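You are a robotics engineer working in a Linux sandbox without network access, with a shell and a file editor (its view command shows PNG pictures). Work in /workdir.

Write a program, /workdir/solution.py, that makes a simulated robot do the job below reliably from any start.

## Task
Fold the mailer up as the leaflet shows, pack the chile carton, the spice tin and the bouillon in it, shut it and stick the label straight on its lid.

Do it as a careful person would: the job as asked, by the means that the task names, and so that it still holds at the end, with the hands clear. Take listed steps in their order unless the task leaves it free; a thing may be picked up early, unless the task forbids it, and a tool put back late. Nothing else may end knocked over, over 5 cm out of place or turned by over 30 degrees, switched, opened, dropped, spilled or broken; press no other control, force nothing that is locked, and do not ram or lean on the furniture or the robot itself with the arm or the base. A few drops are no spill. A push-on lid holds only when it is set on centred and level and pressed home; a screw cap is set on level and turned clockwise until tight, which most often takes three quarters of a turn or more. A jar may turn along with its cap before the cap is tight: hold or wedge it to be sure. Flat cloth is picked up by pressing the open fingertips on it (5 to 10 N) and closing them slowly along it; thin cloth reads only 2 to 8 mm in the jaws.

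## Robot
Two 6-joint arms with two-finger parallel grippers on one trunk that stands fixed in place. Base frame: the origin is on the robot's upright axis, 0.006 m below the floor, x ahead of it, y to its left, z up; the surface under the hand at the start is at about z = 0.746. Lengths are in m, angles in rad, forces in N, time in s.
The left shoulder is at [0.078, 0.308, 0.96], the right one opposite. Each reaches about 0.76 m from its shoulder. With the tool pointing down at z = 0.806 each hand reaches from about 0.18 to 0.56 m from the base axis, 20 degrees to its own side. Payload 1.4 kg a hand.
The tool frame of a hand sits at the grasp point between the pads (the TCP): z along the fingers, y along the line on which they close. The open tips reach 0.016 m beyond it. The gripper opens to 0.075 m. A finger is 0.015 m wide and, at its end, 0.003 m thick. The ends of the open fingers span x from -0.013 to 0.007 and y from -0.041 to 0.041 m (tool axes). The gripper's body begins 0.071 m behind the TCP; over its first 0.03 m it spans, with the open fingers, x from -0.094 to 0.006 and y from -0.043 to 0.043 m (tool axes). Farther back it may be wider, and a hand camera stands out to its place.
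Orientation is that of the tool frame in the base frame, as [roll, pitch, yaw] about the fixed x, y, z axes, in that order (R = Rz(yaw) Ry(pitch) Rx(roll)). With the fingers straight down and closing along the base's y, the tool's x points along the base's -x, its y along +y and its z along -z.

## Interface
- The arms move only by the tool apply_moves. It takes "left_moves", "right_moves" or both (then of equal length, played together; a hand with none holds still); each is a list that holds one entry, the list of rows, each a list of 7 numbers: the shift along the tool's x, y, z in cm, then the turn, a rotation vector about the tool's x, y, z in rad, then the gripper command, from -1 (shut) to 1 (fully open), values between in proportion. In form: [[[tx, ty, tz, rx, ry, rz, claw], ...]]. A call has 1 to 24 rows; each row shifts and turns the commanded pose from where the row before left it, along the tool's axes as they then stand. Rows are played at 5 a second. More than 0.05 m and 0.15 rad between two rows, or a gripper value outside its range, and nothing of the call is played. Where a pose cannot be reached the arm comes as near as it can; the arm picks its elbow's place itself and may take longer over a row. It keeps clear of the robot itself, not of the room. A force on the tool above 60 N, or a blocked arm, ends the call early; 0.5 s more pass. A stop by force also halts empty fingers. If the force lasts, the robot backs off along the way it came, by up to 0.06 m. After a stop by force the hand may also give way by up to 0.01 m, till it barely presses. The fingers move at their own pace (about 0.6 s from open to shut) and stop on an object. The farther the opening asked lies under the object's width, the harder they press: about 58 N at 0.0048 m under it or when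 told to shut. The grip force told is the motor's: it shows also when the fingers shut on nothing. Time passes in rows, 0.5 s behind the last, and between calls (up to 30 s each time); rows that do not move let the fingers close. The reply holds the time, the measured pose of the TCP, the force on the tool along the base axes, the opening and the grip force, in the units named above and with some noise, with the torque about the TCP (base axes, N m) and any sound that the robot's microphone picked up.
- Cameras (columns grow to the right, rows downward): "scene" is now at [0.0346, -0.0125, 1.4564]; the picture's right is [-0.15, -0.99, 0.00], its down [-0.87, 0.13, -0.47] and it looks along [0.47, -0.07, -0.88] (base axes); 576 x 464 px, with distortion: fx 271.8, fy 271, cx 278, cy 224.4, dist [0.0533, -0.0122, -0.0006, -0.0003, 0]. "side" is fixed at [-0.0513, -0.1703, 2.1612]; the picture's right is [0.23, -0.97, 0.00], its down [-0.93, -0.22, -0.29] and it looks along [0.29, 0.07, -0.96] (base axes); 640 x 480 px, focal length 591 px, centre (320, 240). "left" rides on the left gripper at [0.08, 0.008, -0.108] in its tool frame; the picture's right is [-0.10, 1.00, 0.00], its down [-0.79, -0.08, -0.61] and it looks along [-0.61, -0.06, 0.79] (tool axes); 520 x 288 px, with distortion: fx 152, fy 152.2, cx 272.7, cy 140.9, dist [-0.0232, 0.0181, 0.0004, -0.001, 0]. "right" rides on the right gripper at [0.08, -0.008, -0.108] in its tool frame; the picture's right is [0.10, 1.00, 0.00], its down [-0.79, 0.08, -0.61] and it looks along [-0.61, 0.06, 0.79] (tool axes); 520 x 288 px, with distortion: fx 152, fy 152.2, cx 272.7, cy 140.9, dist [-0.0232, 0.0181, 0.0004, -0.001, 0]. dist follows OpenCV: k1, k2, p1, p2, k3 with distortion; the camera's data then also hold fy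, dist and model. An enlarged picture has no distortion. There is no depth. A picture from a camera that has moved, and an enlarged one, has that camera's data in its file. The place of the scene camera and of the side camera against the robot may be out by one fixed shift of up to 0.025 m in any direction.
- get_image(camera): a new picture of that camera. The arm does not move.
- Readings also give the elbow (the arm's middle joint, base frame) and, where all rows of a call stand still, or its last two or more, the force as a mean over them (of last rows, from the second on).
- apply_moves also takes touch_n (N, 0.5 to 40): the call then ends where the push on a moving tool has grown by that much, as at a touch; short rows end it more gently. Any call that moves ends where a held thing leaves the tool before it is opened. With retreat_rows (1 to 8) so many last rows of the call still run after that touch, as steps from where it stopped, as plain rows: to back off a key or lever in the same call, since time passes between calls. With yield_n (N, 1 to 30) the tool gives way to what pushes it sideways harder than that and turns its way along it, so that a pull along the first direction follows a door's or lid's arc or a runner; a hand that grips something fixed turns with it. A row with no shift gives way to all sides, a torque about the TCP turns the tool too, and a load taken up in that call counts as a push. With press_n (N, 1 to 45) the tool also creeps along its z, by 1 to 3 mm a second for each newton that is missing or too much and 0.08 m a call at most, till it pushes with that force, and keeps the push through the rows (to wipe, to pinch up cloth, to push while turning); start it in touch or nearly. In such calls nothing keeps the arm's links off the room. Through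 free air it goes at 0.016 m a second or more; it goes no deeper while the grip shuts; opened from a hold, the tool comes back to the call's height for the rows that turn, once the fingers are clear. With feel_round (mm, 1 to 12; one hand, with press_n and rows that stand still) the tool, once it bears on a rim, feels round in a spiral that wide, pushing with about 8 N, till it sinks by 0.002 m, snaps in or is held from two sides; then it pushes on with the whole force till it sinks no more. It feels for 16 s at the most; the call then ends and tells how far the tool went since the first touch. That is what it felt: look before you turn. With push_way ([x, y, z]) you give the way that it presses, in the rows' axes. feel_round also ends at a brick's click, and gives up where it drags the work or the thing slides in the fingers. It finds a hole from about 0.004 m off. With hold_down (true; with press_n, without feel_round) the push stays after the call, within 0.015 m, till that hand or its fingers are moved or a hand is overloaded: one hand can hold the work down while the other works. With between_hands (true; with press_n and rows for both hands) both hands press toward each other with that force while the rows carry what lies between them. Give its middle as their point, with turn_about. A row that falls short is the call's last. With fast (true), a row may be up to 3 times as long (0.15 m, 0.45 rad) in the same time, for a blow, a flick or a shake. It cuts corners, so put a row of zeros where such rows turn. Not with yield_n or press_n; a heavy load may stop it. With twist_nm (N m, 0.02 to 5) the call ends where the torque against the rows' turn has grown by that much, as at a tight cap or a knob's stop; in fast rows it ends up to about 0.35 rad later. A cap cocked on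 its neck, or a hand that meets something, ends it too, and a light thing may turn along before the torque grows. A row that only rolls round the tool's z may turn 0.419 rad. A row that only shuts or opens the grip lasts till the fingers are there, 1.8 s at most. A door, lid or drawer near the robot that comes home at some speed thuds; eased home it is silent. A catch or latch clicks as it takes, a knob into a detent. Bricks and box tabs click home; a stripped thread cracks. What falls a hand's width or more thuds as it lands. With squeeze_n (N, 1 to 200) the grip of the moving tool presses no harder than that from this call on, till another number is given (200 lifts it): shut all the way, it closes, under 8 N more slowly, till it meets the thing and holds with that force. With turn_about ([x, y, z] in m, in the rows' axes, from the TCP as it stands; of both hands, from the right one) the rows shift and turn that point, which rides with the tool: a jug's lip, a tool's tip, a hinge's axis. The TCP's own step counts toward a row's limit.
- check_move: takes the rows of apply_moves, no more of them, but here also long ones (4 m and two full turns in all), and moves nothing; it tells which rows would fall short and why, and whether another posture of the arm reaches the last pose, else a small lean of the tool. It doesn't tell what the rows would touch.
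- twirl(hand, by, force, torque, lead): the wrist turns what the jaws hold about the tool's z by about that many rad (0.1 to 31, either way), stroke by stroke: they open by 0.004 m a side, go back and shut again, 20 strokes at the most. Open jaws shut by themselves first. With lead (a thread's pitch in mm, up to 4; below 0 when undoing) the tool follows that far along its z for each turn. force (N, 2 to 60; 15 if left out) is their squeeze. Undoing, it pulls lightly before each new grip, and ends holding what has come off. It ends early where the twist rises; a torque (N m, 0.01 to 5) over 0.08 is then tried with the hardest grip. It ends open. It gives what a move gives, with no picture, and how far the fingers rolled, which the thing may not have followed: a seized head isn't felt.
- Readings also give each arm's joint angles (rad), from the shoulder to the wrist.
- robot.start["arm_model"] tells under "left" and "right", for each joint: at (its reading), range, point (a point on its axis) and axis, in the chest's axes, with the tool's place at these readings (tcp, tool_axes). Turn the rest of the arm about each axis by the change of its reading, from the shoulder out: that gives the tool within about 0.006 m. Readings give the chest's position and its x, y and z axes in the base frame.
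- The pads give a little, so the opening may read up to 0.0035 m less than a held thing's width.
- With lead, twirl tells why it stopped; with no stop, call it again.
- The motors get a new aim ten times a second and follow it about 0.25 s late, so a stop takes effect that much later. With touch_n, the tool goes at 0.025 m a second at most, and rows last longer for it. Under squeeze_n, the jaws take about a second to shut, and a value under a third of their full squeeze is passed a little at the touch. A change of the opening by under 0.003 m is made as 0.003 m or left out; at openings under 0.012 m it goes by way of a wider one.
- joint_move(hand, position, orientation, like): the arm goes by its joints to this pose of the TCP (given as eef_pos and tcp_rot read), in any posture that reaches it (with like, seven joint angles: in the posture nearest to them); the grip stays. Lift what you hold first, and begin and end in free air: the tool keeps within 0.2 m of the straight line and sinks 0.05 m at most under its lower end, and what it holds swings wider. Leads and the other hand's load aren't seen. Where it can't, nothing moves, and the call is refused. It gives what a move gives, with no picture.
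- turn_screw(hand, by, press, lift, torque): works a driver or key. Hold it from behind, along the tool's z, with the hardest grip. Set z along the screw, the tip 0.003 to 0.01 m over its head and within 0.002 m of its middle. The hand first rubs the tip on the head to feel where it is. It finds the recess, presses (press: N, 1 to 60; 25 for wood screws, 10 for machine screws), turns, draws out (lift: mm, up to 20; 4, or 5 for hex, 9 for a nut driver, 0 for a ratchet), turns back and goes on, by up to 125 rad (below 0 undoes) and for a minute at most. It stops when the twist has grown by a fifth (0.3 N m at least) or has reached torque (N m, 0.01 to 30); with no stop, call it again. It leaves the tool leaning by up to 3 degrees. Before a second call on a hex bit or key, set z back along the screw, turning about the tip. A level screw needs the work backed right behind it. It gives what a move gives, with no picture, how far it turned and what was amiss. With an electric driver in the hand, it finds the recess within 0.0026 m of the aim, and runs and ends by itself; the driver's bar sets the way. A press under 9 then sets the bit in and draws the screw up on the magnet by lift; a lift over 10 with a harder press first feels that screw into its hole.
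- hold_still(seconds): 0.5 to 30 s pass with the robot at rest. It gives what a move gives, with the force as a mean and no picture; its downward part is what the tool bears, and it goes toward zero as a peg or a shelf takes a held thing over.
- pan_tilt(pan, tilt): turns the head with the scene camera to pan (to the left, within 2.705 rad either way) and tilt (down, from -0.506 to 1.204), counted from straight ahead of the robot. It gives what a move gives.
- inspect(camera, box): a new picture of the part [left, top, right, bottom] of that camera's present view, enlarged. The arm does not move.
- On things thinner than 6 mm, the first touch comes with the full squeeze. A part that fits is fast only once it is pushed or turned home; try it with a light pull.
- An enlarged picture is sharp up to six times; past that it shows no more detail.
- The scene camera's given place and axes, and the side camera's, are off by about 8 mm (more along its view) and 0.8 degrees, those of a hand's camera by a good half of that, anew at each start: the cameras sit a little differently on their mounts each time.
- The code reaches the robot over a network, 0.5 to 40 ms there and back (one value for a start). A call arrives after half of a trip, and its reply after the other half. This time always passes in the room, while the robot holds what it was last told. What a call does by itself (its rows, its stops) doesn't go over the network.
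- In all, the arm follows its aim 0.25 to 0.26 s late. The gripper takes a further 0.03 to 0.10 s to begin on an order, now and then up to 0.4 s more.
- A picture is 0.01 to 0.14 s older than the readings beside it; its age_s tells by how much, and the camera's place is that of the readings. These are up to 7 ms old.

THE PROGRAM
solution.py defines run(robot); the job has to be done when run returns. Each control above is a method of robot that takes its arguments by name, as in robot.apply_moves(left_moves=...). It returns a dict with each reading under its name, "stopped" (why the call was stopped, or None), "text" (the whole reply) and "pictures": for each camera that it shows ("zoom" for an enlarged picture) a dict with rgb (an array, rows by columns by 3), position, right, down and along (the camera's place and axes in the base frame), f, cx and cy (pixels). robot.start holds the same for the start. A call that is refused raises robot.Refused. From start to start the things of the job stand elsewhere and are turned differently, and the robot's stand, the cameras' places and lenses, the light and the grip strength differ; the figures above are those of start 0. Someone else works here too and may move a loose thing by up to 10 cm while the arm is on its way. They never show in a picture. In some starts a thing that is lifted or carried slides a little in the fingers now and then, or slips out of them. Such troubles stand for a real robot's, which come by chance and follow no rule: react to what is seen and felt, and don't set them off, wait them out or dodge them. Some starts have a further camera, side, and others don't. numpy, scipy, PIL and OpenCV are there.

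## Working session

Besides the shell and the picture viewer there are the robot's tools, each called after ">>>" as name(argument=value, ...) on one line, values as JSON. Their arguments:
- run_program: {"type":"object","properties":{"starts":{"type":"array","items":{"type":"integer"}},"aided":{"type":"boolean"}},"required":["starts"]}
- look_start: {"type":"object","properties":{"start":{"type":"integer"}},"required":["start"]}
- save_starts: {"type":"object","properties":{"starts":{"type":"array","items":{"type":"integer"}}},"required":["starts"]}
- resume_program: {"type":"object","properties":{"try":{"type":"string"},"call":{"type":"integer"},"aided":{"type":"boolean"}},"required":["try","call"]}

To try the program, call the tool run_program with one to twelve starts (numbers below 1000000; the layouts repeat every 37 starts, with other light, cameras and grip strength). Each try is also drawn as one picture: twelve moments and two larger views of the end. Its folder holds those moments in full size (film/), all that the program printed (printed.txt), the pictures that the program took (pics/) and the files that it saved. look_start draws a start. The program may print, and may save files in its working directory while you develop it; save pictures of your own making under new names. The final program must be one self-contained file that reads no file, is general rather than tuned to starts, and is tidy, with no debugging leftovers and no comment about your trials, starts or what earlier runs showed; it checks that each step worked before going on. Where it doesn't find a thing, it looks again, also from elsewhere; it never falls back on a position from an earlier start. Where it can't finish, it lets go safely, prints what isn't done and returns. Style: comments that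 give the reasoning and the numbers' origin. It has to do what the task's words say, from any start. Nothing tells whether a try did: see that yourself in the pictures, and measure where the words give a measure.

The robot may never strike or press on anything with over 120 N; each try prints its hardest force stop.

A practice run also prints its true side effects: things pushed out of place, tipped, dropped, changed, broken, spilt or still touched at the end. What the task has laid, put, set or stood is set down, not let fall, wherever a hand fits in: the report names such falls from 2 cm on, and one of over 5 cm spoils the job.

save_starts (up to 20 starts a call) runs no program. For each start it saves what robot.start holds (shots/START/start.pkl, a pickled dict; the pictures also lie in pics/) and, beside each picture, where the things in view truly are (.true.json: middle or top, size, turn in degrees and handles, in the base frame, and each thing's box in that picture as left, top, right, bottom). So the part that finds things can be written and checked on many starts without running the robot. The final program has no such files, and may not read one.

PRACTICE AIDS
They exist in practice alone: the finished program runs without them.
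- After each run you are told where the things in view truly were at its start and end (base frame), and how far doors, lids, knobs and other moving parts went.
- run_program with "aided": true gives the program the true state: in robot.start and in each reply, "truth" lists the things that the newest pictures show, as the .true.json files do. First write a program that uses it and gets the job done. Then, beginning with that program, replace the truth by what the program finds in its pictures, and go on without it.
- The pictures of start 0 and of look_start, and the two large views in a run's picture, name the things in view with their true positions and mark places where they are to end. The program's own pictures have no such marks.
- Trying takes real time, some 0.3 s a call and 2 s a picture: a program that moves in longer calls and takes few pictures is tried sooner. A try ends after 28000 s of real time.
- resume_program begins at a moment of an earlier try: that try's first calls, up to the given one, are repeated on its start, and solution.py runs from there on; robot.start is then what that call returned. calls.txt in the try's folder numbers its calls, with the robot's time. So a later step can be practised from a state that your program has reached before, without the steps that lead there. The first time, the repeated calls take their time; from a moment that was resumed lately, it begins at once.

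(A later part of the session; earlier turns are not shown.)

>>> run_program(starts=[1,2,3,4,5,7,8,9], aided=true)

```text
start 1: the program ran to its end; ended at 549 s after 295 calls; force stops 0; side effects: none; picture: runs/067_start1/film.png
truly, at the start (base frame, m): mailer middle [0.351, 0.022, 0.744], turned -116.0 degrees; chile carton middle [0.589, 0.367, 0.752], turned -75.0 degrees; mailer inside top [0.355, 0.021, 0.746], turned -116.0 degrees; spice tin middle [0.375, 0.31, 0.751], turned 1.0 degrees; bouillon middle [0.383, -0.323, 0.751], turned -140.0 degrees; label middle [0.541, -0.413, 0.818], turned -105.0 degrees; mailer front wall middle [0.263, 0.066, 0.744], turned to 0.0 degrees (shut 90.0, open 0.0); mailer left front ear middle [0.321, 0.182, 0.744], turned to -0.0 degrees (shut 90.0, open 0.0); mailer right wall top middle [0.276, -0.13, 0.744], turned to 0.0 degrees (shut 90.0, open 0.0); mailer right outer wall middle [0.291, -0.099, 0.744], turned to 0.0 degrees (shut 90.0, open 0.0); mailer right inner wall middle [0.261, -0.161, 0.744], turned to 0.0 degrees (shut 90.0, open 0.0); mailer left outer wall middle [0.411, 0.144, 0.744], turned to 0.0 degrees (shut 90.0, open 0.0); mailer right back ear middle [0.38, -0.137, 0.744], turned to 0.0 degrees (shut 90.0, open 0.0); mailer left wall top middle [0.426, 0.175, 0.744], turned to 0.0 degrees (shut 90.0, open 0.0); mailer right front ear middle [0.207, -0.051, 0.744], turned to -0.0 degrees (shut 90.0, open 0.0); mailer left inner wall middle [0.441, 0.206, 0.744], turned to 0.0 degrees (shut 90.0, open 0.0)
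truly, at the end (base frame, m): mailer middle [0.407, 0.002, 0.747], turned -92.0 degrees; chile carton middle [0.589, 0.367, 0.752], turned -75.0 degrees; mailer inside top [0.411, 0.002, 0.748], turned -92.0 degrees; spice tin middle [0.325, 0.35, 0.751], turned 40.0 degrees; bouillon middle [0.383, -0.323, 0.751], turned -140.0 degrees; label middle [0.541, -0.413, 0.818], turned -105.0 degrees; mailer right inner wall middle [0.399, -0.202, 0.749], turned to 1.0 degrees (shut 90.0, open 0.0); mailer left inner wall middle [0.415, 0.206, 0.747], turned to -0.4 degrees (shut 90.0, open 0.0); mailer right front ear middle [0.332, -0.125, 0.78], turned to -0.8 degrees (shut 90.0, open 0.0); mailer right wall top middle [0.4, -0.168, 0.748], turned to 0.9 degrees (shut 90.0, open 0.0); mailer left front ear middle [0.342, 0.135, 0.78], turned to -0.8 degrees (shut 90.0, open 0.0); mailer left wall top middle [0.413, 0.172, 0.747], turned to -0.3 degrees (shut 90.0, open 0.0); mailer right outer wall middle [0.401, -0.133, 0.747], turned to 0.5 degrees (shut 90.0, open 0.0); label feeder middle [0.573, -0.422, 0.78], turned -105.0 degrees; mailer left outer wall middle [0.412, 0.137, 0.747], turned to 0.3 degrees (shut 90.0, open 0.0); mailer right back ear middle [0.498, -0.131, 0.745], turned to 1.1 degrees (shut 90.0, open 0.0)
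truly, parts that move: mailer front wall turns from 90 (shut) to 0 (open) degrees: 0 at the start, 0 to 141.7 on the way, 83.1 at the end; mailer left front ear turns from 90 (shut) to 0 (open) degrees: -0 at the start, -14.2 to 0.9 on the way, -0.8 at the end; mailer right wall top turns from 90 (shut) to 0 (open) degrees: 0 at the start, -0.1 to 3.2 on the way, 0.9 at the end; mailer right outer wall turns from 90 (shut) to 0 (open) degrees: 0 at the start, 0 to 1.9 on the way, 0.5 at the end; mailer right inner wall turns from 90 (shut) to 0 (open) degrees: 0 at the start, 0 to 2.8 on the way, 1 at the end; mailer left outer wall turns from 90 (shut) to 0 (open) degrees: 0 at the start, -0.5 to 1 on the way, 0.3 at the end; mailer right back ear turns from 90 (shut) to 0 (open) degrees: 0 at the start, 0 to 8.6 on the way, 1.1 at the end; mailer left wall top turns from 90 (shut) to 0 (open) degrees: 0 at the start, -0.5 to 0.3 on the way, -0.3 at the end

start 2: the program ran to its end; ended at 250 s after 173 calls; force stops 0; side effects: kit box is still touched; picture: runs/067_start2/film.png
truly, at the start (base frame, m): mailer middle [0.295, 0.038, 0.735], turned -84.0 degrees; chile carton middle [0.447, 0.318, 0.742], turned 68.0 degrees; mailer inside top [0.299, 0.039, 0.736], turned -84.0 degrees; spice tin middle [0.385, 0.435, 0.742], turned -30.0 degrees; bouillon middle [0.219, -0.286, 0.741], turned -83.0 degrees; label middle [0.351, -0.324, 0.809], turned -75.0 degrees; mailer left wall top middle [0.278, 0.207, 0.735], turned to 0.0 degrees (shut 90.0, open 0.0); mailer left inner wall middle [0.275, 0.242, 0.735], turned to 0.0 degrees (shut 90.0, open 0.0); mailer left back ear middle [0.378, 0.177, 0.735], turned to 0.0 degrees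 (shut 90.0, open 0.0); mailer left outer wall middle [0.281, 0.173, 0.735], turned to 0.0 degrees (shut 90.0, open 0.0); mailer right front ear middle [0.212, -0.101, 0.735], turned to -0.0 degrees (shut 90.0, open 0.0); mailer right outer wall middle [0.309, -0.096, 0.735], turned to 0.0 degrees (shut 90.0, open 0.0); mailer right wall top middle [0.312, -0.131, 0.735], turned to 0.0 degrees (shut 90.0, open 0.0); mailer right inner wall middle [0.316, -0.165, 0.735], turned to 0.0 degrees (shut 90.0, open 0.0); mailer front wall middle [0.198, 0.029, 0.735], turned to 0.0 degrees (shut 90.0, open 0.0); mailer left front ear middle [0.186, 0.158, 0.735], turned to -0.0 degrees (shut 90.0, open 0.0)
truly, at the end (base frame, m): mailer middle [0.409, 0.09, 0.735], turned -90.0 degrees; chile carton middle [0.424, 0.524, 0.742], turned -177.0 degrees; mailer inside top [0.413, 0.09, 0.736], turned -90.0 degrees; spice tin middle [0.385, 0.435, 0.742], turned -30.0 degrees; bouillon middle [0.219, -0.286, 0.741], turned -83.0 degrees; label middle [0.351, -0.324, 0.809], turned -75.0 degrees; mailer back wall middle [0.507, 0.089, 0.735], turned to 0.0 degrees (shut 90.0, open 0.0); mailer front wall middle [0.311, 0.09, 0.735], turned to 0.2 degrees (shut 90.0, open 0.0); mailer right front ear middle [0.311, -0.04, 0.735], turned to 0.0 degrees (shut 90.0, open 0.0); mailer left outer wall middle [0.41, 0.225, 0.735], turned to 0.3 degrees (shut 90.0, open 0.0); mailer left back ear middle [0.506, 0.219, 0.736], turned to 1.0 degrees (shut 90.0, open 0.0); mailer right outer wall middle [0.408, -0.045, 0.735], turned to 0.7 degrees (shut 90.0, open 0.0); mailer right back ear middle [0.505, -0.041, 0.735], turned to 0.0 degrees (shut 90.0, open 0.0); mailer lid middle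 [0.603, 0.089, 0.735], turned to -0.0 degrees (shut 90.0, open 0.0); mailer right wall top middle [0.408, -0.08, 0.736], turned to 1.3 degrees (shut 90.0, open 0.0); mailer left wall top middle [0.41, 0.26, 0.735], turned to 0.9 degrees (shut 90.0, open 0.0)
truly, parts that move: mailer left wall top turns from 90 (shut) to 0 (open) degrees: 0 at the start, 0 to 0.9 on the way, 0.9 at the end; mailer left inner wall turns from 90 (shut) to 0 (open) degrees: 0 at the start, 0 to 0.7 on the way, 0.7 at the end; mailer left back ear turns from 90 (shut) to 0 (open) degrees: 0 at the start, 0 to 11.9 on the way, 1 at the end; mailer left outer wall turns from 90 (shut) to 0 (open) degrees: 0 at the start, 0 to 2.3 on the way, 0.3 at the end; mailer right front ear turns from 90 (shut) to 0 (open) degrees: -0 at the start, -0 to -0 on the way, 0 at the end; mailer right outer wall turns from 90 (shut) to 0 (open) degrees: 0 at the start, 0 to 3.2 on the way, 0.7 at the end; mailer right wall top turns from 90 (shut) to 0 (open) degrees: 0 at the start, 0 to 1.6 on the way, 1.3 at the end; mailer right inner wall turns from 90 (shut) to 0 (open) degrees: 0 at the start, 0 to 1.3 on the way, 1.3 at the end

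start 3: the program ran to its end; ended at 321 s after 316 calls; force stops 0; side effects: none; picture: runs/067_start3/film.png
truly, at the start (base frame, m): mailer middle [0.264, -0.157, 0.743], turned -106.0 degrees; chile carton middle [0.394, 0.353, 0.751], turned 133.0 degrees; mailer inside top [0.268, -0.158, 0.745], turned -106.0 degrees; spice tin middle [0.463, 0.015, 0.75], turned 75.0 degrees; bouillon middle [0.232, -0.517, 0.75], turned -138.0 degrees; label middle [0.369, -0.452, 0.817], turned -81.0 degrees; mailer right outer wall middle [0.226, -0.286, 0.743], turned to 0.0 degrees (shut 90.0, open 0.0); mailer right back ear middle [0.321, -0.308, 0.743], turned to 0.0 degrees (shut 90.0, open 0.0); mailer right wall top middle [0.217, -0.32, 0.743], turned to 0.0 degrees (shut 90.0, open 0.0); mailer right inner wall middle [0.207, -0.352, 0.743], turned to 0.0 degrees (shut 90.0, open 0.0); mailer right front ear middle [0.135, -0.254, 0.743], turned to -0.0 degrees (shut 90.0, open 0.0); mailer back wall middle [0.359, -0.184, 0.743], turned to -0.0 degrees (shut 90.0, open 0.0); label feeder middle [0.402, -0.447, 0.779], turned -81.0 degrees; mailer right lid wing middle [0.42, -0.323, 0.743], turned to 0.0 degrees (shut 90.0, open 0.0); mailer front wall middle [0.171, -0.129, 0.743], turned to 0.0 degrees (shut 90.0, open 0.0); mailer lid middle [0.451, -0.212, 0.743], turned to -0.0 degrees (shut 90.0, open 0.0)
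truly, at the end (base frame, m): mailer middle [0.442, 0.124, 0.752], turned -80.0 degrees; chile carton middle [0.394, 0.354, 0.751], turned 133.0 degrees; mailer inside top [0.446, 0.125, 0.754], turned -80.0 degrees; spice tin middle [0.524, 0.302, 0.75], turned 150.0 degrees; bouillon middle [0.232, -0.517, 0.75], turned -138.0 degrees; label middle [0.369, -0.452, 0.817], turned -81.0 degrees; mailer left inner wall middle [0.407, 0.325, 0.767], turned to 1.3 degrees (shut 90.0, open 0.0); label feeder middle [0.402, -0.447, 0.779], turned -81.0 degrees; mailer left wall top middle [0.413, 0.291, 0.763], turned to 1.3 degrees (shut 90.0, open 0.0); mailer left front ear middle [0.324, 0.236, 0.761], turned to 0.1 degrees (shut 90.0, open 0.0); mailer left outer wall middle [0.419, 0.257, 0.761], turned to 0.6 degrees (shut 90.0, open 0.0); mailer left back ear middle [0.515, 0.269, 0.761], turned to 1.2 degrees (shut 90.0, open 0.0); mailer front wall middle [0.345, 0.108, 0.752], turned to 0.7 degrees (shut 90.0, open 0.0); instruction leaflet middle [0.609, -0.528, 0.874], turned -102.0 degrees; mailer left lid wing middle [0.615, 0.272, 0.76], turned to -0.1 degrees (shut 90.0, open 0.0); mailer back wall middle [0.538, 0.141, 0.752], turned to 0.4 degrees (shut 90.0, open 0.0)
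truly, parts that move: mailer right outer wall turns from 90 (shut) to 0 (open) degrees: 0 at the start, 0 to 1.6 on the way, 1.6 at the end; mailer right back ear turns from 90 (shut) to 0 (open) degrees: 0 at the start, 0 to 9.7 on the way, 1.2 at the end; mailer right wall top turns from 90 (shut) to 0 (open) degrees: 0 at the start, 0 to 1.2 on the way, 1.2 at the end; mailer right inner wall turns from 90 (shut) to 0 (open) degrees: 0 at the start, 0 to 1.2 on the way, 1.2 at the end; mailer right front ear turns from 90 (shut) to 0 (open) degrees: -0 at the start, -0 to 1.3 on the way, 1.3 at the end; mailer back wall turns from 90 (shut) to 0 (open) degrees: -0 at the start, -1 to 0.4 on the way, 0.4 at the end; mailer right lid wing turns from 90 (shut) to 0 (open) degrees: 0 at the start, 0 to 0 on the way, 0 at the end; mailer front wall turns from 90 (shut) to 0 (open) degrees: 0 at the start, 0 to 5.4 on the way, 0.7 at the end

start 4: the program ran to its end; ended at 1332 s after 675 calls; force stops 0; side effects: none; picture: runs/067_start4/film.png
truly, at the start (base frame, m): mailer middle [0.448, -0.158, 0.737], turned -106.0 degrees; chile carton middle [0.517, 0.203, 0.744], turned -83.0 degrees; mailer inside top [0.452, -0.159, 0.738], turned -106.0 degrees; spice tin middle [0.409, 0.162, 0.744], turned -115.0 degrees; bouillon middle [0.311, -0.468, 0.743], turned -2.0 degrees; label middle [0.435, -0.486, 0.81], turned -89.0 degrees; mailer left front ear middle [0.391, -0.006, 0.737], turned to -0.0 degrees (shut 90.0, open 0.0); mailer front wall middle [0.354, -0.131, 0.737], turned to 0.0 degrees (shut 90.0, open 0.0); mailer right front ear middle [0.32, -0.256, 0.737], turned to -0.0 degrees (shut 90.0, open 0.0); mailer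 right inner wall middle [0.392, -0.354, 0.737], turned to 0.0 degrees (shut 90.0, open 0.0); mailer right wall top middle [0.402, -0.321, 0.737], turned to 0.0 degrees (shut 90.0, open 0.0); mailer right outer wall middle [0.411, -0.287, 0.737], turned to 0.0 degrees (shut 90.0, open 0.0); mailer left outer wall middle [0.485, -0.028, 0.737], turned to 0.0 degrees (shut 90.0, open 0.0); mailer left wall top middle [0.495, 0.006, 0.737], turned to 0.0 degrees (shut 90.0, open 0.0); mailer left inner wall middle [0.504, 0.039, 0.737], turned to 0.0 degrees (shut 90.0, open 0.0); label feeder middle [0.468, -0.485, 0.773], turned -89.0 degrees
truly, at the end (base frame, m): mailer middle [0.388, 0.02, 0.737], turned -87.0 degrees; chile carton middle [0.388, 0.077, 0.747], turned 1.0 degrees; mailer inside top [0.392, 0.02, 0.738], turned -87.0 degrees; spice tin middle [0.386, 0.021, 0.747], turned 1.0 degrees; bouillon middle [0.392, -0.039, 0.746], turned 2.0 degrees; label middle [0.435, -0.486, 0.81], turned -89.0 degrees; mailer left lid wing middle [0.423, 0.117, 0.865], turned to 80.6 degrees (shut 90.0, open 0.0); label feeder middle [0.468, -0.485, 0.773], turned -89.0 degrees; mailer left wall top middle [0.384, 0.12, 0.8], turned to 79.6 degrees (shut 90.0, open 0.0); mailer left front ear middle [0.348, 0.118, 0.766], turned to 89.6 degrees (shut 90.0, open 0.0); mailer left outer wall middle [0.384, 0.123, 0.768], turned to 89.7 degrees (shut 90.0, open 0.0); mailer left inner wall middle [0.384, 0.116, 0.77], turned to 99.6 degrees (shut 90.0, open 0.0); mailer left back ear middle [0.42, 0.121, 0.766], turned to 89.6 degrees (shut 90.0, open 0.0); mailer right lid wing middle [0.447, -0.092, 0.866], turned to 21.9 degrees (shut 90.0, open 0.0); mailer right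 wall top middle [0.393, -0.08, 0.8], turned to 80.3 degrees (shut 90.0, open 0.0); mailer right front ear middle [0.357, -0.082, 0.766], turned to 89.6 degrees (shut 90.0, open 0.0)
truly, parts that move: mailer left front ear turns from 90 (shut) to 0 (open) degrees: -0 at the start, -27.9 to 153.3 on the way, 89.6 at the end; mailer front wall turns from 90 (shut) to 0 (open) degrees: 0 at the start, 0 to 146.9 on the way, 90.8 at the end; mailer right front ear turns from 90 (shut) to 0 (open) degrees: -0 at the start, -27.9 to 164.2 on the way, 89.6 at the end; mailer right inner wall turns from 90 (shut) to 0 (open) degrees: 0 at the start, 0 to 109.1 on the way, 98.9 at the end; mailer right wall top turns from 90 (shut) to 0 (open) degrees: 0 at the start, 0 to 98.8 on the way, 80.3 at the end; mailer right outer wall turns from 90 (shut) to 0 (open) degrees: 0 at the start, -0.1 to 92.8 on the way, 89.6 at the end; mailer left outer wall turns from 90 (shut) to 0 (open) degrees: 0 at the start, 0 to 90.4 on the way, 89.7 at the end; mailer left wall top turns from 90 (shut) to 0 (open) degrees: 0 at the start, 0 to 98.1 on the way, 79.6 at the end

start 5: the program ran to its end; ended at 414 s after 251 calls; force stops 0; side effects: none; picture: runs/067_start5/film.png
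truly, at the start (base frame, m): mailer middle [0.236, -0.09, 0.744], turned -95.0 degrees; chile carton middle [0.23, 0.244, 0.752], turned -124.0 degrees; mailer inside top [0.24, -0.091, 0.746], turned -95.0 degrees; spice tin middle [0.444, 0.115, 0.751], turned 58.0 degrees; bouillon middle [0.212, -0.381, 0.751], turned 74.0 degrees; label middle [0.455, -0.379, 0.818], turned -76.0 degrees; mailer right back ear middle [0.32, -0.229, 0.744], turned to 0.0 degrees (shut 90.0, open 0.0); mailer left outer wall middle [0.249, 0.044, 0.744], turned to 0.0 degrees (shut 90.0, open 0.0); mailer left wall top middle [0.252, 0.079, 0.744], turned to 0.0 degrees (shut 90.0, open 0.0); mailer left back ear middle [0.345, 0.03, 0.744], turned to 0.0 degrees (shut 90.0, open 0.0); mailer right outer wall middle [0.223, -0.225, 0.744], turned to 0.0 degrees (shut 90.0, open 0.0); mailer right wall top middle [0.22, -0.26, 0.744], turned to 0.0 degrees (shut 90.0, open 0.0); mailer left inner wall middle [0.255, 0.113, 0.744], turned to 0.0 degrees (shut 90.0, open 0.0); mailer right inner wall middle [0.217, -0.294, 0.744], turned to 0.0 degrees (shut 90.0, open 0.0); mailer right lid wing middle [0.42, -0.224, 0.744], turned to 0.0 degrees (shut 90.0, open 0.0); mailer left front ear middle [0.152, 0.048, 0.744], turned to -0.0 degrees (shut 90.0, open 0.0)
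truly, at the end (base frame, m): mailer middle [0.423, 0.031, 0.744], turned -91.0 degrees; chile carton middle [0.23, 0.244, 0.752], turned -124.0 degrees; mailer inside top [0.427, 0.031, 0.746], turned -91.0 degrees; spice tin middle [0.597, 0.338, 0.751], turned -176.0 degrees; bouillon middle [0.212, -0.381, 0.751], turned 74.0 degrees; label middle [0.455, -0.379, 0.818], turned -76.0 degrees; mailer left inner wall middle [0.426, 0.226, 0.787], turned to 0.8 degrees (shut 90.0, open 0.0); label feeder middle [0.487, -0.371, 0.78], turned -76.0 degrees; mailer left front ear middle [0.344, 0.161, 0.772], turned to -13.3 degrees (shut 90.0, open 0.0); mailer left wall top middle [0.425, 0.195, 0.772], turned to 0.6 degrees (shut 90.0, open 0.0); mailer left outer wall middle [0.425, 0.163, 0.757], turned to 24.7 degrees (shut 90.0, open 0.0); mailer right inner wall middle [0.42, -0.173, 0.746], turned to 1.1 degrees (shut 90.0, open 0.0); mailer right front ear middle [0.343, -0.097, 0.772], turned to -8.0 degrees (shut 90.0, open 0.0); mailer right wall top middle [0.42, -0.139, 0.745], turned to 1.2 degrees (shut 90.0, open 0.0); mailer right outer wall middle [0.421, -0.104, 0.744], turned to 0.5 degrees (shut 90.0, open 0.0); mailer left back ear middle [0.522, 0.159, 0.745], turned to 0.8 degrees (shut 90.0, open 0.0)
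truly, parts that move: mailer right back ear turns from 90 (shut) to 0 (open) degrees: 0 at the start, 0 to 8.6 on the way, 1.2 at the end; mailer left outer wall turns from 90 (shut) to 0 (open) degrees: 0 at the start, 0 to 56.4 on the way, 24.7 at the end; mailer left wall top turns from 90 (shut) to 0 (open) degrees: 0 at the start, 0 to 0.7 on the way, 0.6 at the end; mailer left back ear turns from 90 (shut) to 0 (open) degrees: 0 at the start, 0 to 10 on the way, 0.8 at the end; mailer right outer wall turns from 90 (shut) to 0 (open) degrees: 0 at the start, 0 to 3.6 on the way, 0.5 at the end; mailer right wall top turns from 90 (shut) to 0 (open) degrees: 0 at the start, -0.1 to 1.3 on the way, 1.2 at the end; mailer left inner wall turns from 90 (shut) to 0 (open) degrees: 0 at the start, 0 to 0.8 on the way, 0.8 at the end; mailer right inner wall turns from 90 (shut) to 0 (open) degrees: 0 at the start, 0 to 1.1 on the way, 1.1 at the end

start 7: the program ran to its end; ended at 1421 s after 747 calls; force stops 0; side effects: none; picture: runs/067_start7/film.png
truly, at the start (base frame, m): mailer middle [0.356, -0.106, 0.733], turned -80.0 degrees; chile carton middle [0.309, 0.293, 0.74], turned 145.0 degrees; mailer inside top [0.36, -0.106, 0.734], turned -80.0 degrees; spice tin middle [0.391, 0.2, 0.74], turned -5.0 degrees; bouillon middle [0.332, -0.421, 0.739], turned -73.0 degrees; label middle [0.453, -0.48, 0.806], turned -96.0 degrees; mailer left front ear middle [0.238, 0.005, 0.733], turned to -0.0 degrees (shut 90.0, open 0.0); mailer right inner wall middle [0.39, -0.307, 0.733], turned to 0.0 degrees (shut 90.0, open 0.0); mailer left outer wall middle [0.333, 0.027, 0.733], turned to 0.0 degrees (shut 90.0, open 0.0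); mailer right wall top middle [0.385, -0.274, 0.733], turned to 0.0 degrees (shut 90.0, open 0.0); mailer left wall top middle [0.327, 0.061, 0.733], turned to 0.0 degrees (shut 90.0, open 0.0); mailer left inner wall middle [0.321, 0.095, 0.733], turned to 0.0 degrees (shut 90.0, open 0.0); mailer right outer wall middle [0.379, -0.239, 0.733], turned to 0.0 degrees (shut 90.0, open 0.0); mailer right front ear middle [0.282, -0.251, 0.733], turned to -0.0 degrees (shut 90.0, open 0.0); mailer front wall middle [0.259, -0.123, 0.733], turned to 0.0 degrees (shut 90.0, open 0.0); label feeder middle [0.485, -0.483, 0.769], turned -96.0 degrees
truly, at the end (base frame, m): mailer middle [0.407, 0.0, 0.733], turned -87.0 degrees; chile carton middle [0.41, 0.051, 0.743], turned -179.0 degrees; mailer inside top [0.411, 0.0, 0.734], turned -87.0 degrees; spice tin middle [0.405, 0.0, 0.743], turned 1.0 degrees; bouillon middle [0.41, -0.059, 0.742], turned 1.0 degrees; label middle [0.453, -0.48, 0.806], turned -96.0 degrees; label feeder middle [0.485, -0.483, 0.769], turned -96.0 degrees; mailer left lid wing middle [0.44, 0.097, 0.861], turned to 81.7 degrees (shut 90.0, open 0.0); mailer right lid wing middle [0.465, -0.112, 0.862], turned to 18.9 degrees (shut 90.0, open 0.0); mailer left wall top middle [0.402, 0.1, 0.796], turned to 81.5 degrees (shut 90.0, open 0.0); mailer right wall top middle [0.411, -0.1, 0.797], turned to 80.0 degrees (shut 90.0, open 0.0); mailer left front ear middle [0.365, 0.098, 0.764], turned to 89.6 degrees (shut 90.0, open 0.0); mailer right front ear middle [0.374, -0.102, 0.764], turned to 89.6 degrees (shut 90.0, open 0.0); mailer left outer wall middle [0.402, 0.103, 0.765], turned to 89.6 degrees (shut 90.0, open 0.0); mailer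 left inner wall middle [0.402, 0.096, 0.766], turned to 97.8 degrees (shut 90.0, open 0.0); mailer right outer wall middle [0.412, -0.104, 0.765], turned to 89.6 degrees (shut 90.0, open 0.0)
truly, parts that move: mailer left front ear turns from 90 (shut) to 0 (open) degrees: -0 at the start, -23.8 to 168.1 on the way, 89.6 at the end; mailer right inner wall turns from 90 (shut) to 0 (open) degrees: 0 at the start, 0 to 111.1 on the way, 99.2 at the end; mailer left outer wall turns from 90 (shut) to 0 (open) degrees: 0 at the start, 0 to 90.4 on the way, 89.6 at the end; mailer right wall top turns from 90 (shut) to 0 (open) degrees: 0 at the start, 0 to 99.3 on the way, 80 at the end; mailer left wall top turns from 90 (shut) to 0 (open) degrees: 0 at the start, -1.2 to 99.1 on the way, 81.5 at the end; mailer left inner wall turns from 90 (shut) to 0 (open) degrees: 0 at the start, -1 to 111.4 on the way, 97.8 at the end; mailer right outer wall turns from 90 (shut) to 0 (open) degrees: 0 at the start, -0.1 to 93.2 on the way, 89.6 at the end; mailer right front ear turns from 90 (shut) to 0 (open) degrees: -0 at the start, -23.8 to 162.4 on the way, 89.6 at the end

start 8: the program ran to its end; ended at 375 s after 265 calls; force stops 0; side effects: kit box is still touched; kit box front is still touched; picture: runs/067_start8/film.png
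truly, at the start (base frame, m): mailer middle [0.338, 0.047, 0.747], turned -93.0 degrees; chile carton middle [0.56, 0.256, 0.755], turned -10.0 degrees; mailer inside top [0.342, 0.047, 0.749], turned -93.0 degrees; spice tin middle [0.43, 0.361, 0.754], turned -42.0 degrees; bouillon middle [0.234, -0.297, 0.754], turned 14.0 degrees; label middle [0.494, -0.244, 0.821], turned -65.0 degrees; mailer right outer wall middle [0.331, -0.088, 0.747], turned to 0.0 degrees (shut 90.0, open 0.0); mailer left outer wall middle [0.345, 0.182, 0.747], turned to 0.0 degrees (shut 90.0, open 0.0); mailer left wall top middle [0.346, 0.217, 0.747], turned to 0.0 degrees (shut 90.0, open 0.0); mailer right wall top middle [0.329, -0.123, 0.747], turned to 0.0 degrees (shut 90.0, open 0.0); mailer left inner wall middle [0.348, 0.251, 0.747], turned to 0.0 degrees (shut 90.0, open 0.0); mailer right front ear middle [0.235, -0.078, 0.747], turned to -0.0 degrees (shut 90.0, open 0.0); mailer right inner wall middle [0.328, -0.157, 0.747], turned to 0.0 degrees (shut 90.0, open 0.0); mailer left front ear middle [0.248, 0.181, 0.747], turned to -0.0 degrees (shut 90.0, open 0.0); mailer left back ear middle [0.441, 0.172, 0.747], turned to 0.0 degrees (shut 90.0, open 0.0); mailer right back ear middle [0.428, -0.087, 0.747], turned to 0.0 degrees (shut 90.0, open 0.0)
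truly, at the end (base frame, m): mailer middle [0.275, 0.357, 0.935], turned -80.0 degrees; chile carton middle [0.462, 0.523, 0.755], turned -1.0 degrees; mailer inside top [0.278, 0.355, 0.937], turned -80.0 degrees; spice tin middle [0.331, 0.476, 0.754], turned -154.0 degrees; bouillon middle [0.234, -0.297, 0.754], turned 14.0 degrees; label middle [0.494, -0.244, 0.821], turned -65.0 degrees; mailer back wall middle [0.367, 0.343, 0.965], turned to -1.0 degrees (shut 90.0, open 0.0); mailer front wall middle [0.183, 0.37, 0.905], turned to 1.0 degrees (shut 90.0, open 0.0); mailer left outer wall middle [0.258, 0.452, 1.03], turned to 0.0 degrees (shut 90.0, open 0.0); mailer left back ear middle [0.349, 0.435, 1.056], turned to 0.5 degrees (shut 90.0, open 0.0); mailer right outer wall middle [0.292, 0.261, 0.841], turned to 0.5 degrees (shut 90.0, open 0.0); mailer right back ear middle [0.383, 0.252, 0.874], turned to 0.3 degrees (shut 90.0, open 0.0); mailer lid middle [0.458, 0.331, 0.994], turned to 0.0 degrees (shut 90.0, open 0.0); mailer left wall top middle [0.253, 0.476, 1.054], turned to 0.1 degrees (shut 90.0, open 0.0); mailer left front ear middle [0.167, 0.461, 0.997], turned to 0.9 degrees (shut 90.0, open 0.0); mailer right wall top middle [0.296, 0.237, 0.817], turned to 1.2 degrees (shut 90.0, open 0.0)
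truly, parts that move: mailer right outer wall turns from 90 (shut) to 0 (open) degrees: 0 at the start, -0.1 to 3.6 on the way, 0.5 at the end; mailer left outer wall turns from 90 (shut) to 0 (open) degrees: 0 at the start, -0.1 to 3.4 on the way, 0 at the end; mailer left wall top turns from 90 (shut) to 0 (open) degrees: 0 at the start, 0 to 1.8 on the way, 0.1 at the end; mailer right wall top turns from 90 (shut) to 0 (open) degrees: 0 at the start, 0 to 2.3 on the way, 1.2 at the end; mailer left inner wall turns from 90 (shut) to 0 (open) degrees: 0 at the start, 0 to 1.5 on the way, 0.2 at the end; mailer right front ear turns from 90 (shut) to 0 (open) degrees: -0 at the start, -0 to 0.3 on the way, 0.3 at the end; mailer right inner wall turns from 90 (shut) to 0 (open) degrees: 0 at the start, 0 to 2 on the way, 1.3 at the end; mailer left front ear turns from 90 (shut) to 0 (open) degrees: -0 at the start, -0 to 2.1 on the way, 0.9 at the end

start 9: the program ran to its end; ended at 251 s after 178 calls; force stops 0; side effects: kit box is still touched; picture: runs/067_start9/film.png
truly, at the start (base frame, m): mailer middle [0.329, 0.009, 0.742], turned -109.0 degrees; chile carton middle [0.361, 0.333, 0.749], turned -97.0 degrees; mailer inside top [0.332, 0.008, 0.743], turned -109.0 degrees; spice tin middle [0.556, 0.405, 0.749], turned 26.0 degrees; bouillon middle [0.366, -0.309, 0.748], turned 11.0 degrees; label middle [0.469, -0.352, 0.816], turned -92.0 degrees; mailer left wall top middle [0.383, 0.17, 0.742], turned to 0.0 degrees (shut 90.0, open 0.0); mailer left inner wall middle [0.394, 0.203, 0.742], turned to 0.0 degrees (shut 90.0, open 0.0); mailer left outer wall middle [0.372, 0.137, 0.742], turned to 0.0 degrees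 (shut 90.0, open 0.0); mailer left front ear middle [0.278, 0.163, 0.742], turned to -0.0 degrees (shut 90.0, open 0.0); mailer right outer wall middle [0.286, -0.119, 0.742], turned to 0.0 degrees (shut 90.0, open 0.0); mailer right front ear middle [0.196, -0.083, 0.742], turned to -0.0 degrees (shut 90.0, open 0.0); mailer right wall top middle [0.275, -0.152, 0.742], turned to 0.0 degrees (shut 90.0, open 0.0); mailer left back ear middle [0.462, 0.102, 0.742], turned to 0.0 degrees (shut 90.0, open 0.0); mailer right inner wall middle [0.264, -0.184, 0.742], turned to 0.0 degrees (shut 90.0, open 0.0); mailer front wall middle [0.236, 0.04, 0.742], turned to 0.0 degrees (shut 90.0, open 0.0)
truly, at the end (base frame, m): mailer middle [0.412, 0.086, 0.742], turned -90.0 degrees; chile carton middle [0.36, 0.391, 0.749], turned -162.0 degrees; mailer inside top [0.416, 0.086, 0.743], turned -90.0 degrees; spice tin middle [0.556, 0.405, 0.749], turned 26.0 degrees; bouillon middle [0.366, -0.309, 0.748], turned 11.0 degrees; label middle [0.469, -0.352, 0.816], turned -92.0 degrees; mailer front wall middle [0.314, 0.085, 0.743], turned to 1.1 degrees (shut 90.0, open 0.0); mailer back wall middle [0.51, 0.087, 0.742], turned to -0.0 degrees (shut 90.0, open 0.0); mailer right front ear middle [0.316, -0.044, 0.743], turned to 0.3 degrees (shut 90.0, open 0.0); mailer left outer wall middle [0.411, 0.221, 0.742], turned to 0.0 degrees (shut 90.0, open 0.0); mailer left back ear middle [0.507, 0.217, 0.742], turned to 0.0 degrees (shut 90.0, open 0.0); mailer right outer wall middle [0.412, -0.049, 0.742], turned to 0.0 degrees (shut 90.0, open 0.0); mailer right back ear middle [0.509, -0.043, 0.742], turned to 0.0 degrees (shut 90.0, open 0.0); mailer lid middle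 [0.606, 0.087, 0.742], turned to 0.3 degrees (shut 90.0, open 0.0); mailer left wall top middle [0.41, 0.256, 0.742], turned to 0.5 degrees (shut 90.0, open 0.0); mailer left front ear middle [0.314, 0.215, 0.743], turned to 0.9 degrees (shut 90.0, open 0.0)
truly, parts that move: mailer left wall top turns from 90 (shut) to 0 (open) degrees: 0 at the start, 0 to 1.4 on the way, 0.5 at the end; mailer left inner wall turns from 90 (shut) to 0 (open) degrees: 0 at the start, 0 to 1.1 on the way, 0.6 at the end; mailer left outer wall turns from 90 (shut) to 0 (open) degrees: 0 at the start, -0.1 to 2.3 on the way, 0 at the end; mailer left front ear turns from 90 (shut) to 0 (open) degrees: -0 at the start, -0 to 1.7 on the way, 0.9 at the end; mailer right outer wall turns from 90 (shut) to 0 (open) degrees: 0 at the start, -0.1 to 2.6 on the way, 0 at the end; mailer right front ear turns from 90 (shut) to 0 (open) degrees: -0 at the start, -0 to 0.3 on the way, 0.3 at the end; mailer right wall top turns from 90 (shut) to 0 (open) degrees: 0 at the start, 0 to 1.1 on the way, 0.8 at the end; mailer left back ear turns from 90 (shut) to 0 (open) degrees: 0 at the start, 0 to 0 on the way, 0 at the end
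```

```bash
cd /workdir; W=110 N=1100 ./sm
```

```text
## runs/067_start1: [getting_ready 103];place 41,1,-88;[front_wall 213];FAIL Trouble('could not lift the back wall') phases:2639 back_wall:2197 insist:1368;
## runs/067_start2: [getting_ready 105];place 40,10,-88;!! 166 prise_and_fold right hand out of reach, approached as far as the arm can: row 2 (row 2: the arm would m;>> fold the front wall: out of reach.;!! 170 insist right hand out of reach, approached as far as the arm can: row 1 (row 1: the arm would meet the ;FAIL Trouble('out of reach') withdraw:1210 park:1201 travel:1188 move:1222 move_both:1219;
## runs/067_start3: [getting_ready 115];place 41,0,-88;>> fold the front wall: the chile carton is not to be seen.;FAIL Trouble('could not fold the front wall') phases:2639 front_wall:2193 fold_in_turn:1909 insist:1368;
## runs/067_start4: [getting_ready 111];place 41,-5,-88;!! 155 prise_and_fold right hand out of reach, approached as far as the arm can: row 3 (row 3: the arm would m;>> fold the front wall: out of reach.;place 41,-6,-88;[front_wall 189];place 42,-6,-88;[back_wall 248];place 41,-6,-88;[ears 299];place 42,-6,-88;place 41,-6,-88;!! 380 squeeze heard: click, click;!! 457 squeeze heard: click, click;[sides 464];place 41,0,-88;T put_in l 0,35,35;easiest r pack_pick 26,-4 plate:31;[packing 566];FAIL Trouble('could not fold the right lid wing') phases:2639 lid_flaps:2273 fold_in_turn:1909 insist:1368;
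## runs/067_start5: [getting_ready 104];place 41,4,-88;[front_wall 160];place 40,3,-88;>> lift the back wall: something is in the holding hand's way.;place 41,3,-88;>> lift the back wall: something is in the holding hand's way.;FAIL Trouble('could not lift the back wall') phases:2639 back_wall:2197 insist:1368;
## runs/067_start7: [getting_ready 133];place 41,-2,-88;!! 177 prise_and_fold right hand out of reach, approached as far as the arm can: row 2 (row 2: the arm would m;>> fold the front wall: out of reach.;!! 197 prise_and_fold right hand out of reach, approached as far as the arm can: row 1 (row 1: the arm would m;>> fold the front wall: out of reach.;[front_wall 231];>> move the chile carton out of the way: the fingers have missed the chile carton.;>> move the spice tin out of the way: the spice tin has moved.;>> lift the back wall: something is in the holding hand's way.;place 41,0,-88;[back_wall 365];[ears 415];!! 475 squeeze heard: click, click;!! 544 roll_and_lock heard: click, click;[sides 553];T put_in l 0,33,33;[packing 636];FAIL Trouble('could not fold the right lid wing') phases:2639 lid_flaps:2273 fold_in_turn:1909 insist:1368;
## runs/067_start8: [getting_ready 100];place 41,16,-88;!! 175 attempt right hand out of reach, approached as far as the arm can: row 15 (row 15: the arm would meet t;>> fold the front wall: out of reach.;!! 193 attempt right hand out of reach, approached as far as the arm can: row 15 (row 15: the arm would meet t;>> fold the front wall: out of reach.;!! 211 attempt right hand out of reach, approached as far as the arm can: row 17 (row 17: the arm would meet t;!! refused 211 joint_move it found no way there; nothing moved;>> fold the front wall: out of reach.;!! 213 insist right hand out of reach, approached as far as the arm can: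 row 4 (row 4: the arm would meet the ;!! refused 213 joint_move it found no way there; nothing moved;!! 245 attempt right hand out of reach, approached as far as the arm can: row 16 (row 16: the arm would meet t;>> fold the front wall: out of reach.;FAIL Trouble('the mailer does not look as it should') phases:2639 front_wall:2193 fold_in_turn:1909 insist:136;
## runs/067_start9: [getting_ready 105];place 41,7,-88;!! 149 prise_and_fold right hand out of reach, approached as far as the arm can: row 3 (row 3: the arm would m;>> fold the front wall: out of reach.;!! 152 insist right hand out of reach, approached as far as the arm can: row 5 (row 5: the arm would meet the ;!! 171 prise_and_fold right hand out of reach, approached as far as the arm can: row 3 (row 3: the arm would m;>> fold the front wall: out of reach.;!! 175 insist right hand out of reach, approached as far as the arm can: row 1 (row 1: the arm would meet the ;FAIL Trouble('out of reach') withdraw:1210 park:1201 travel:1188 move:1222 move_both:1219;
```

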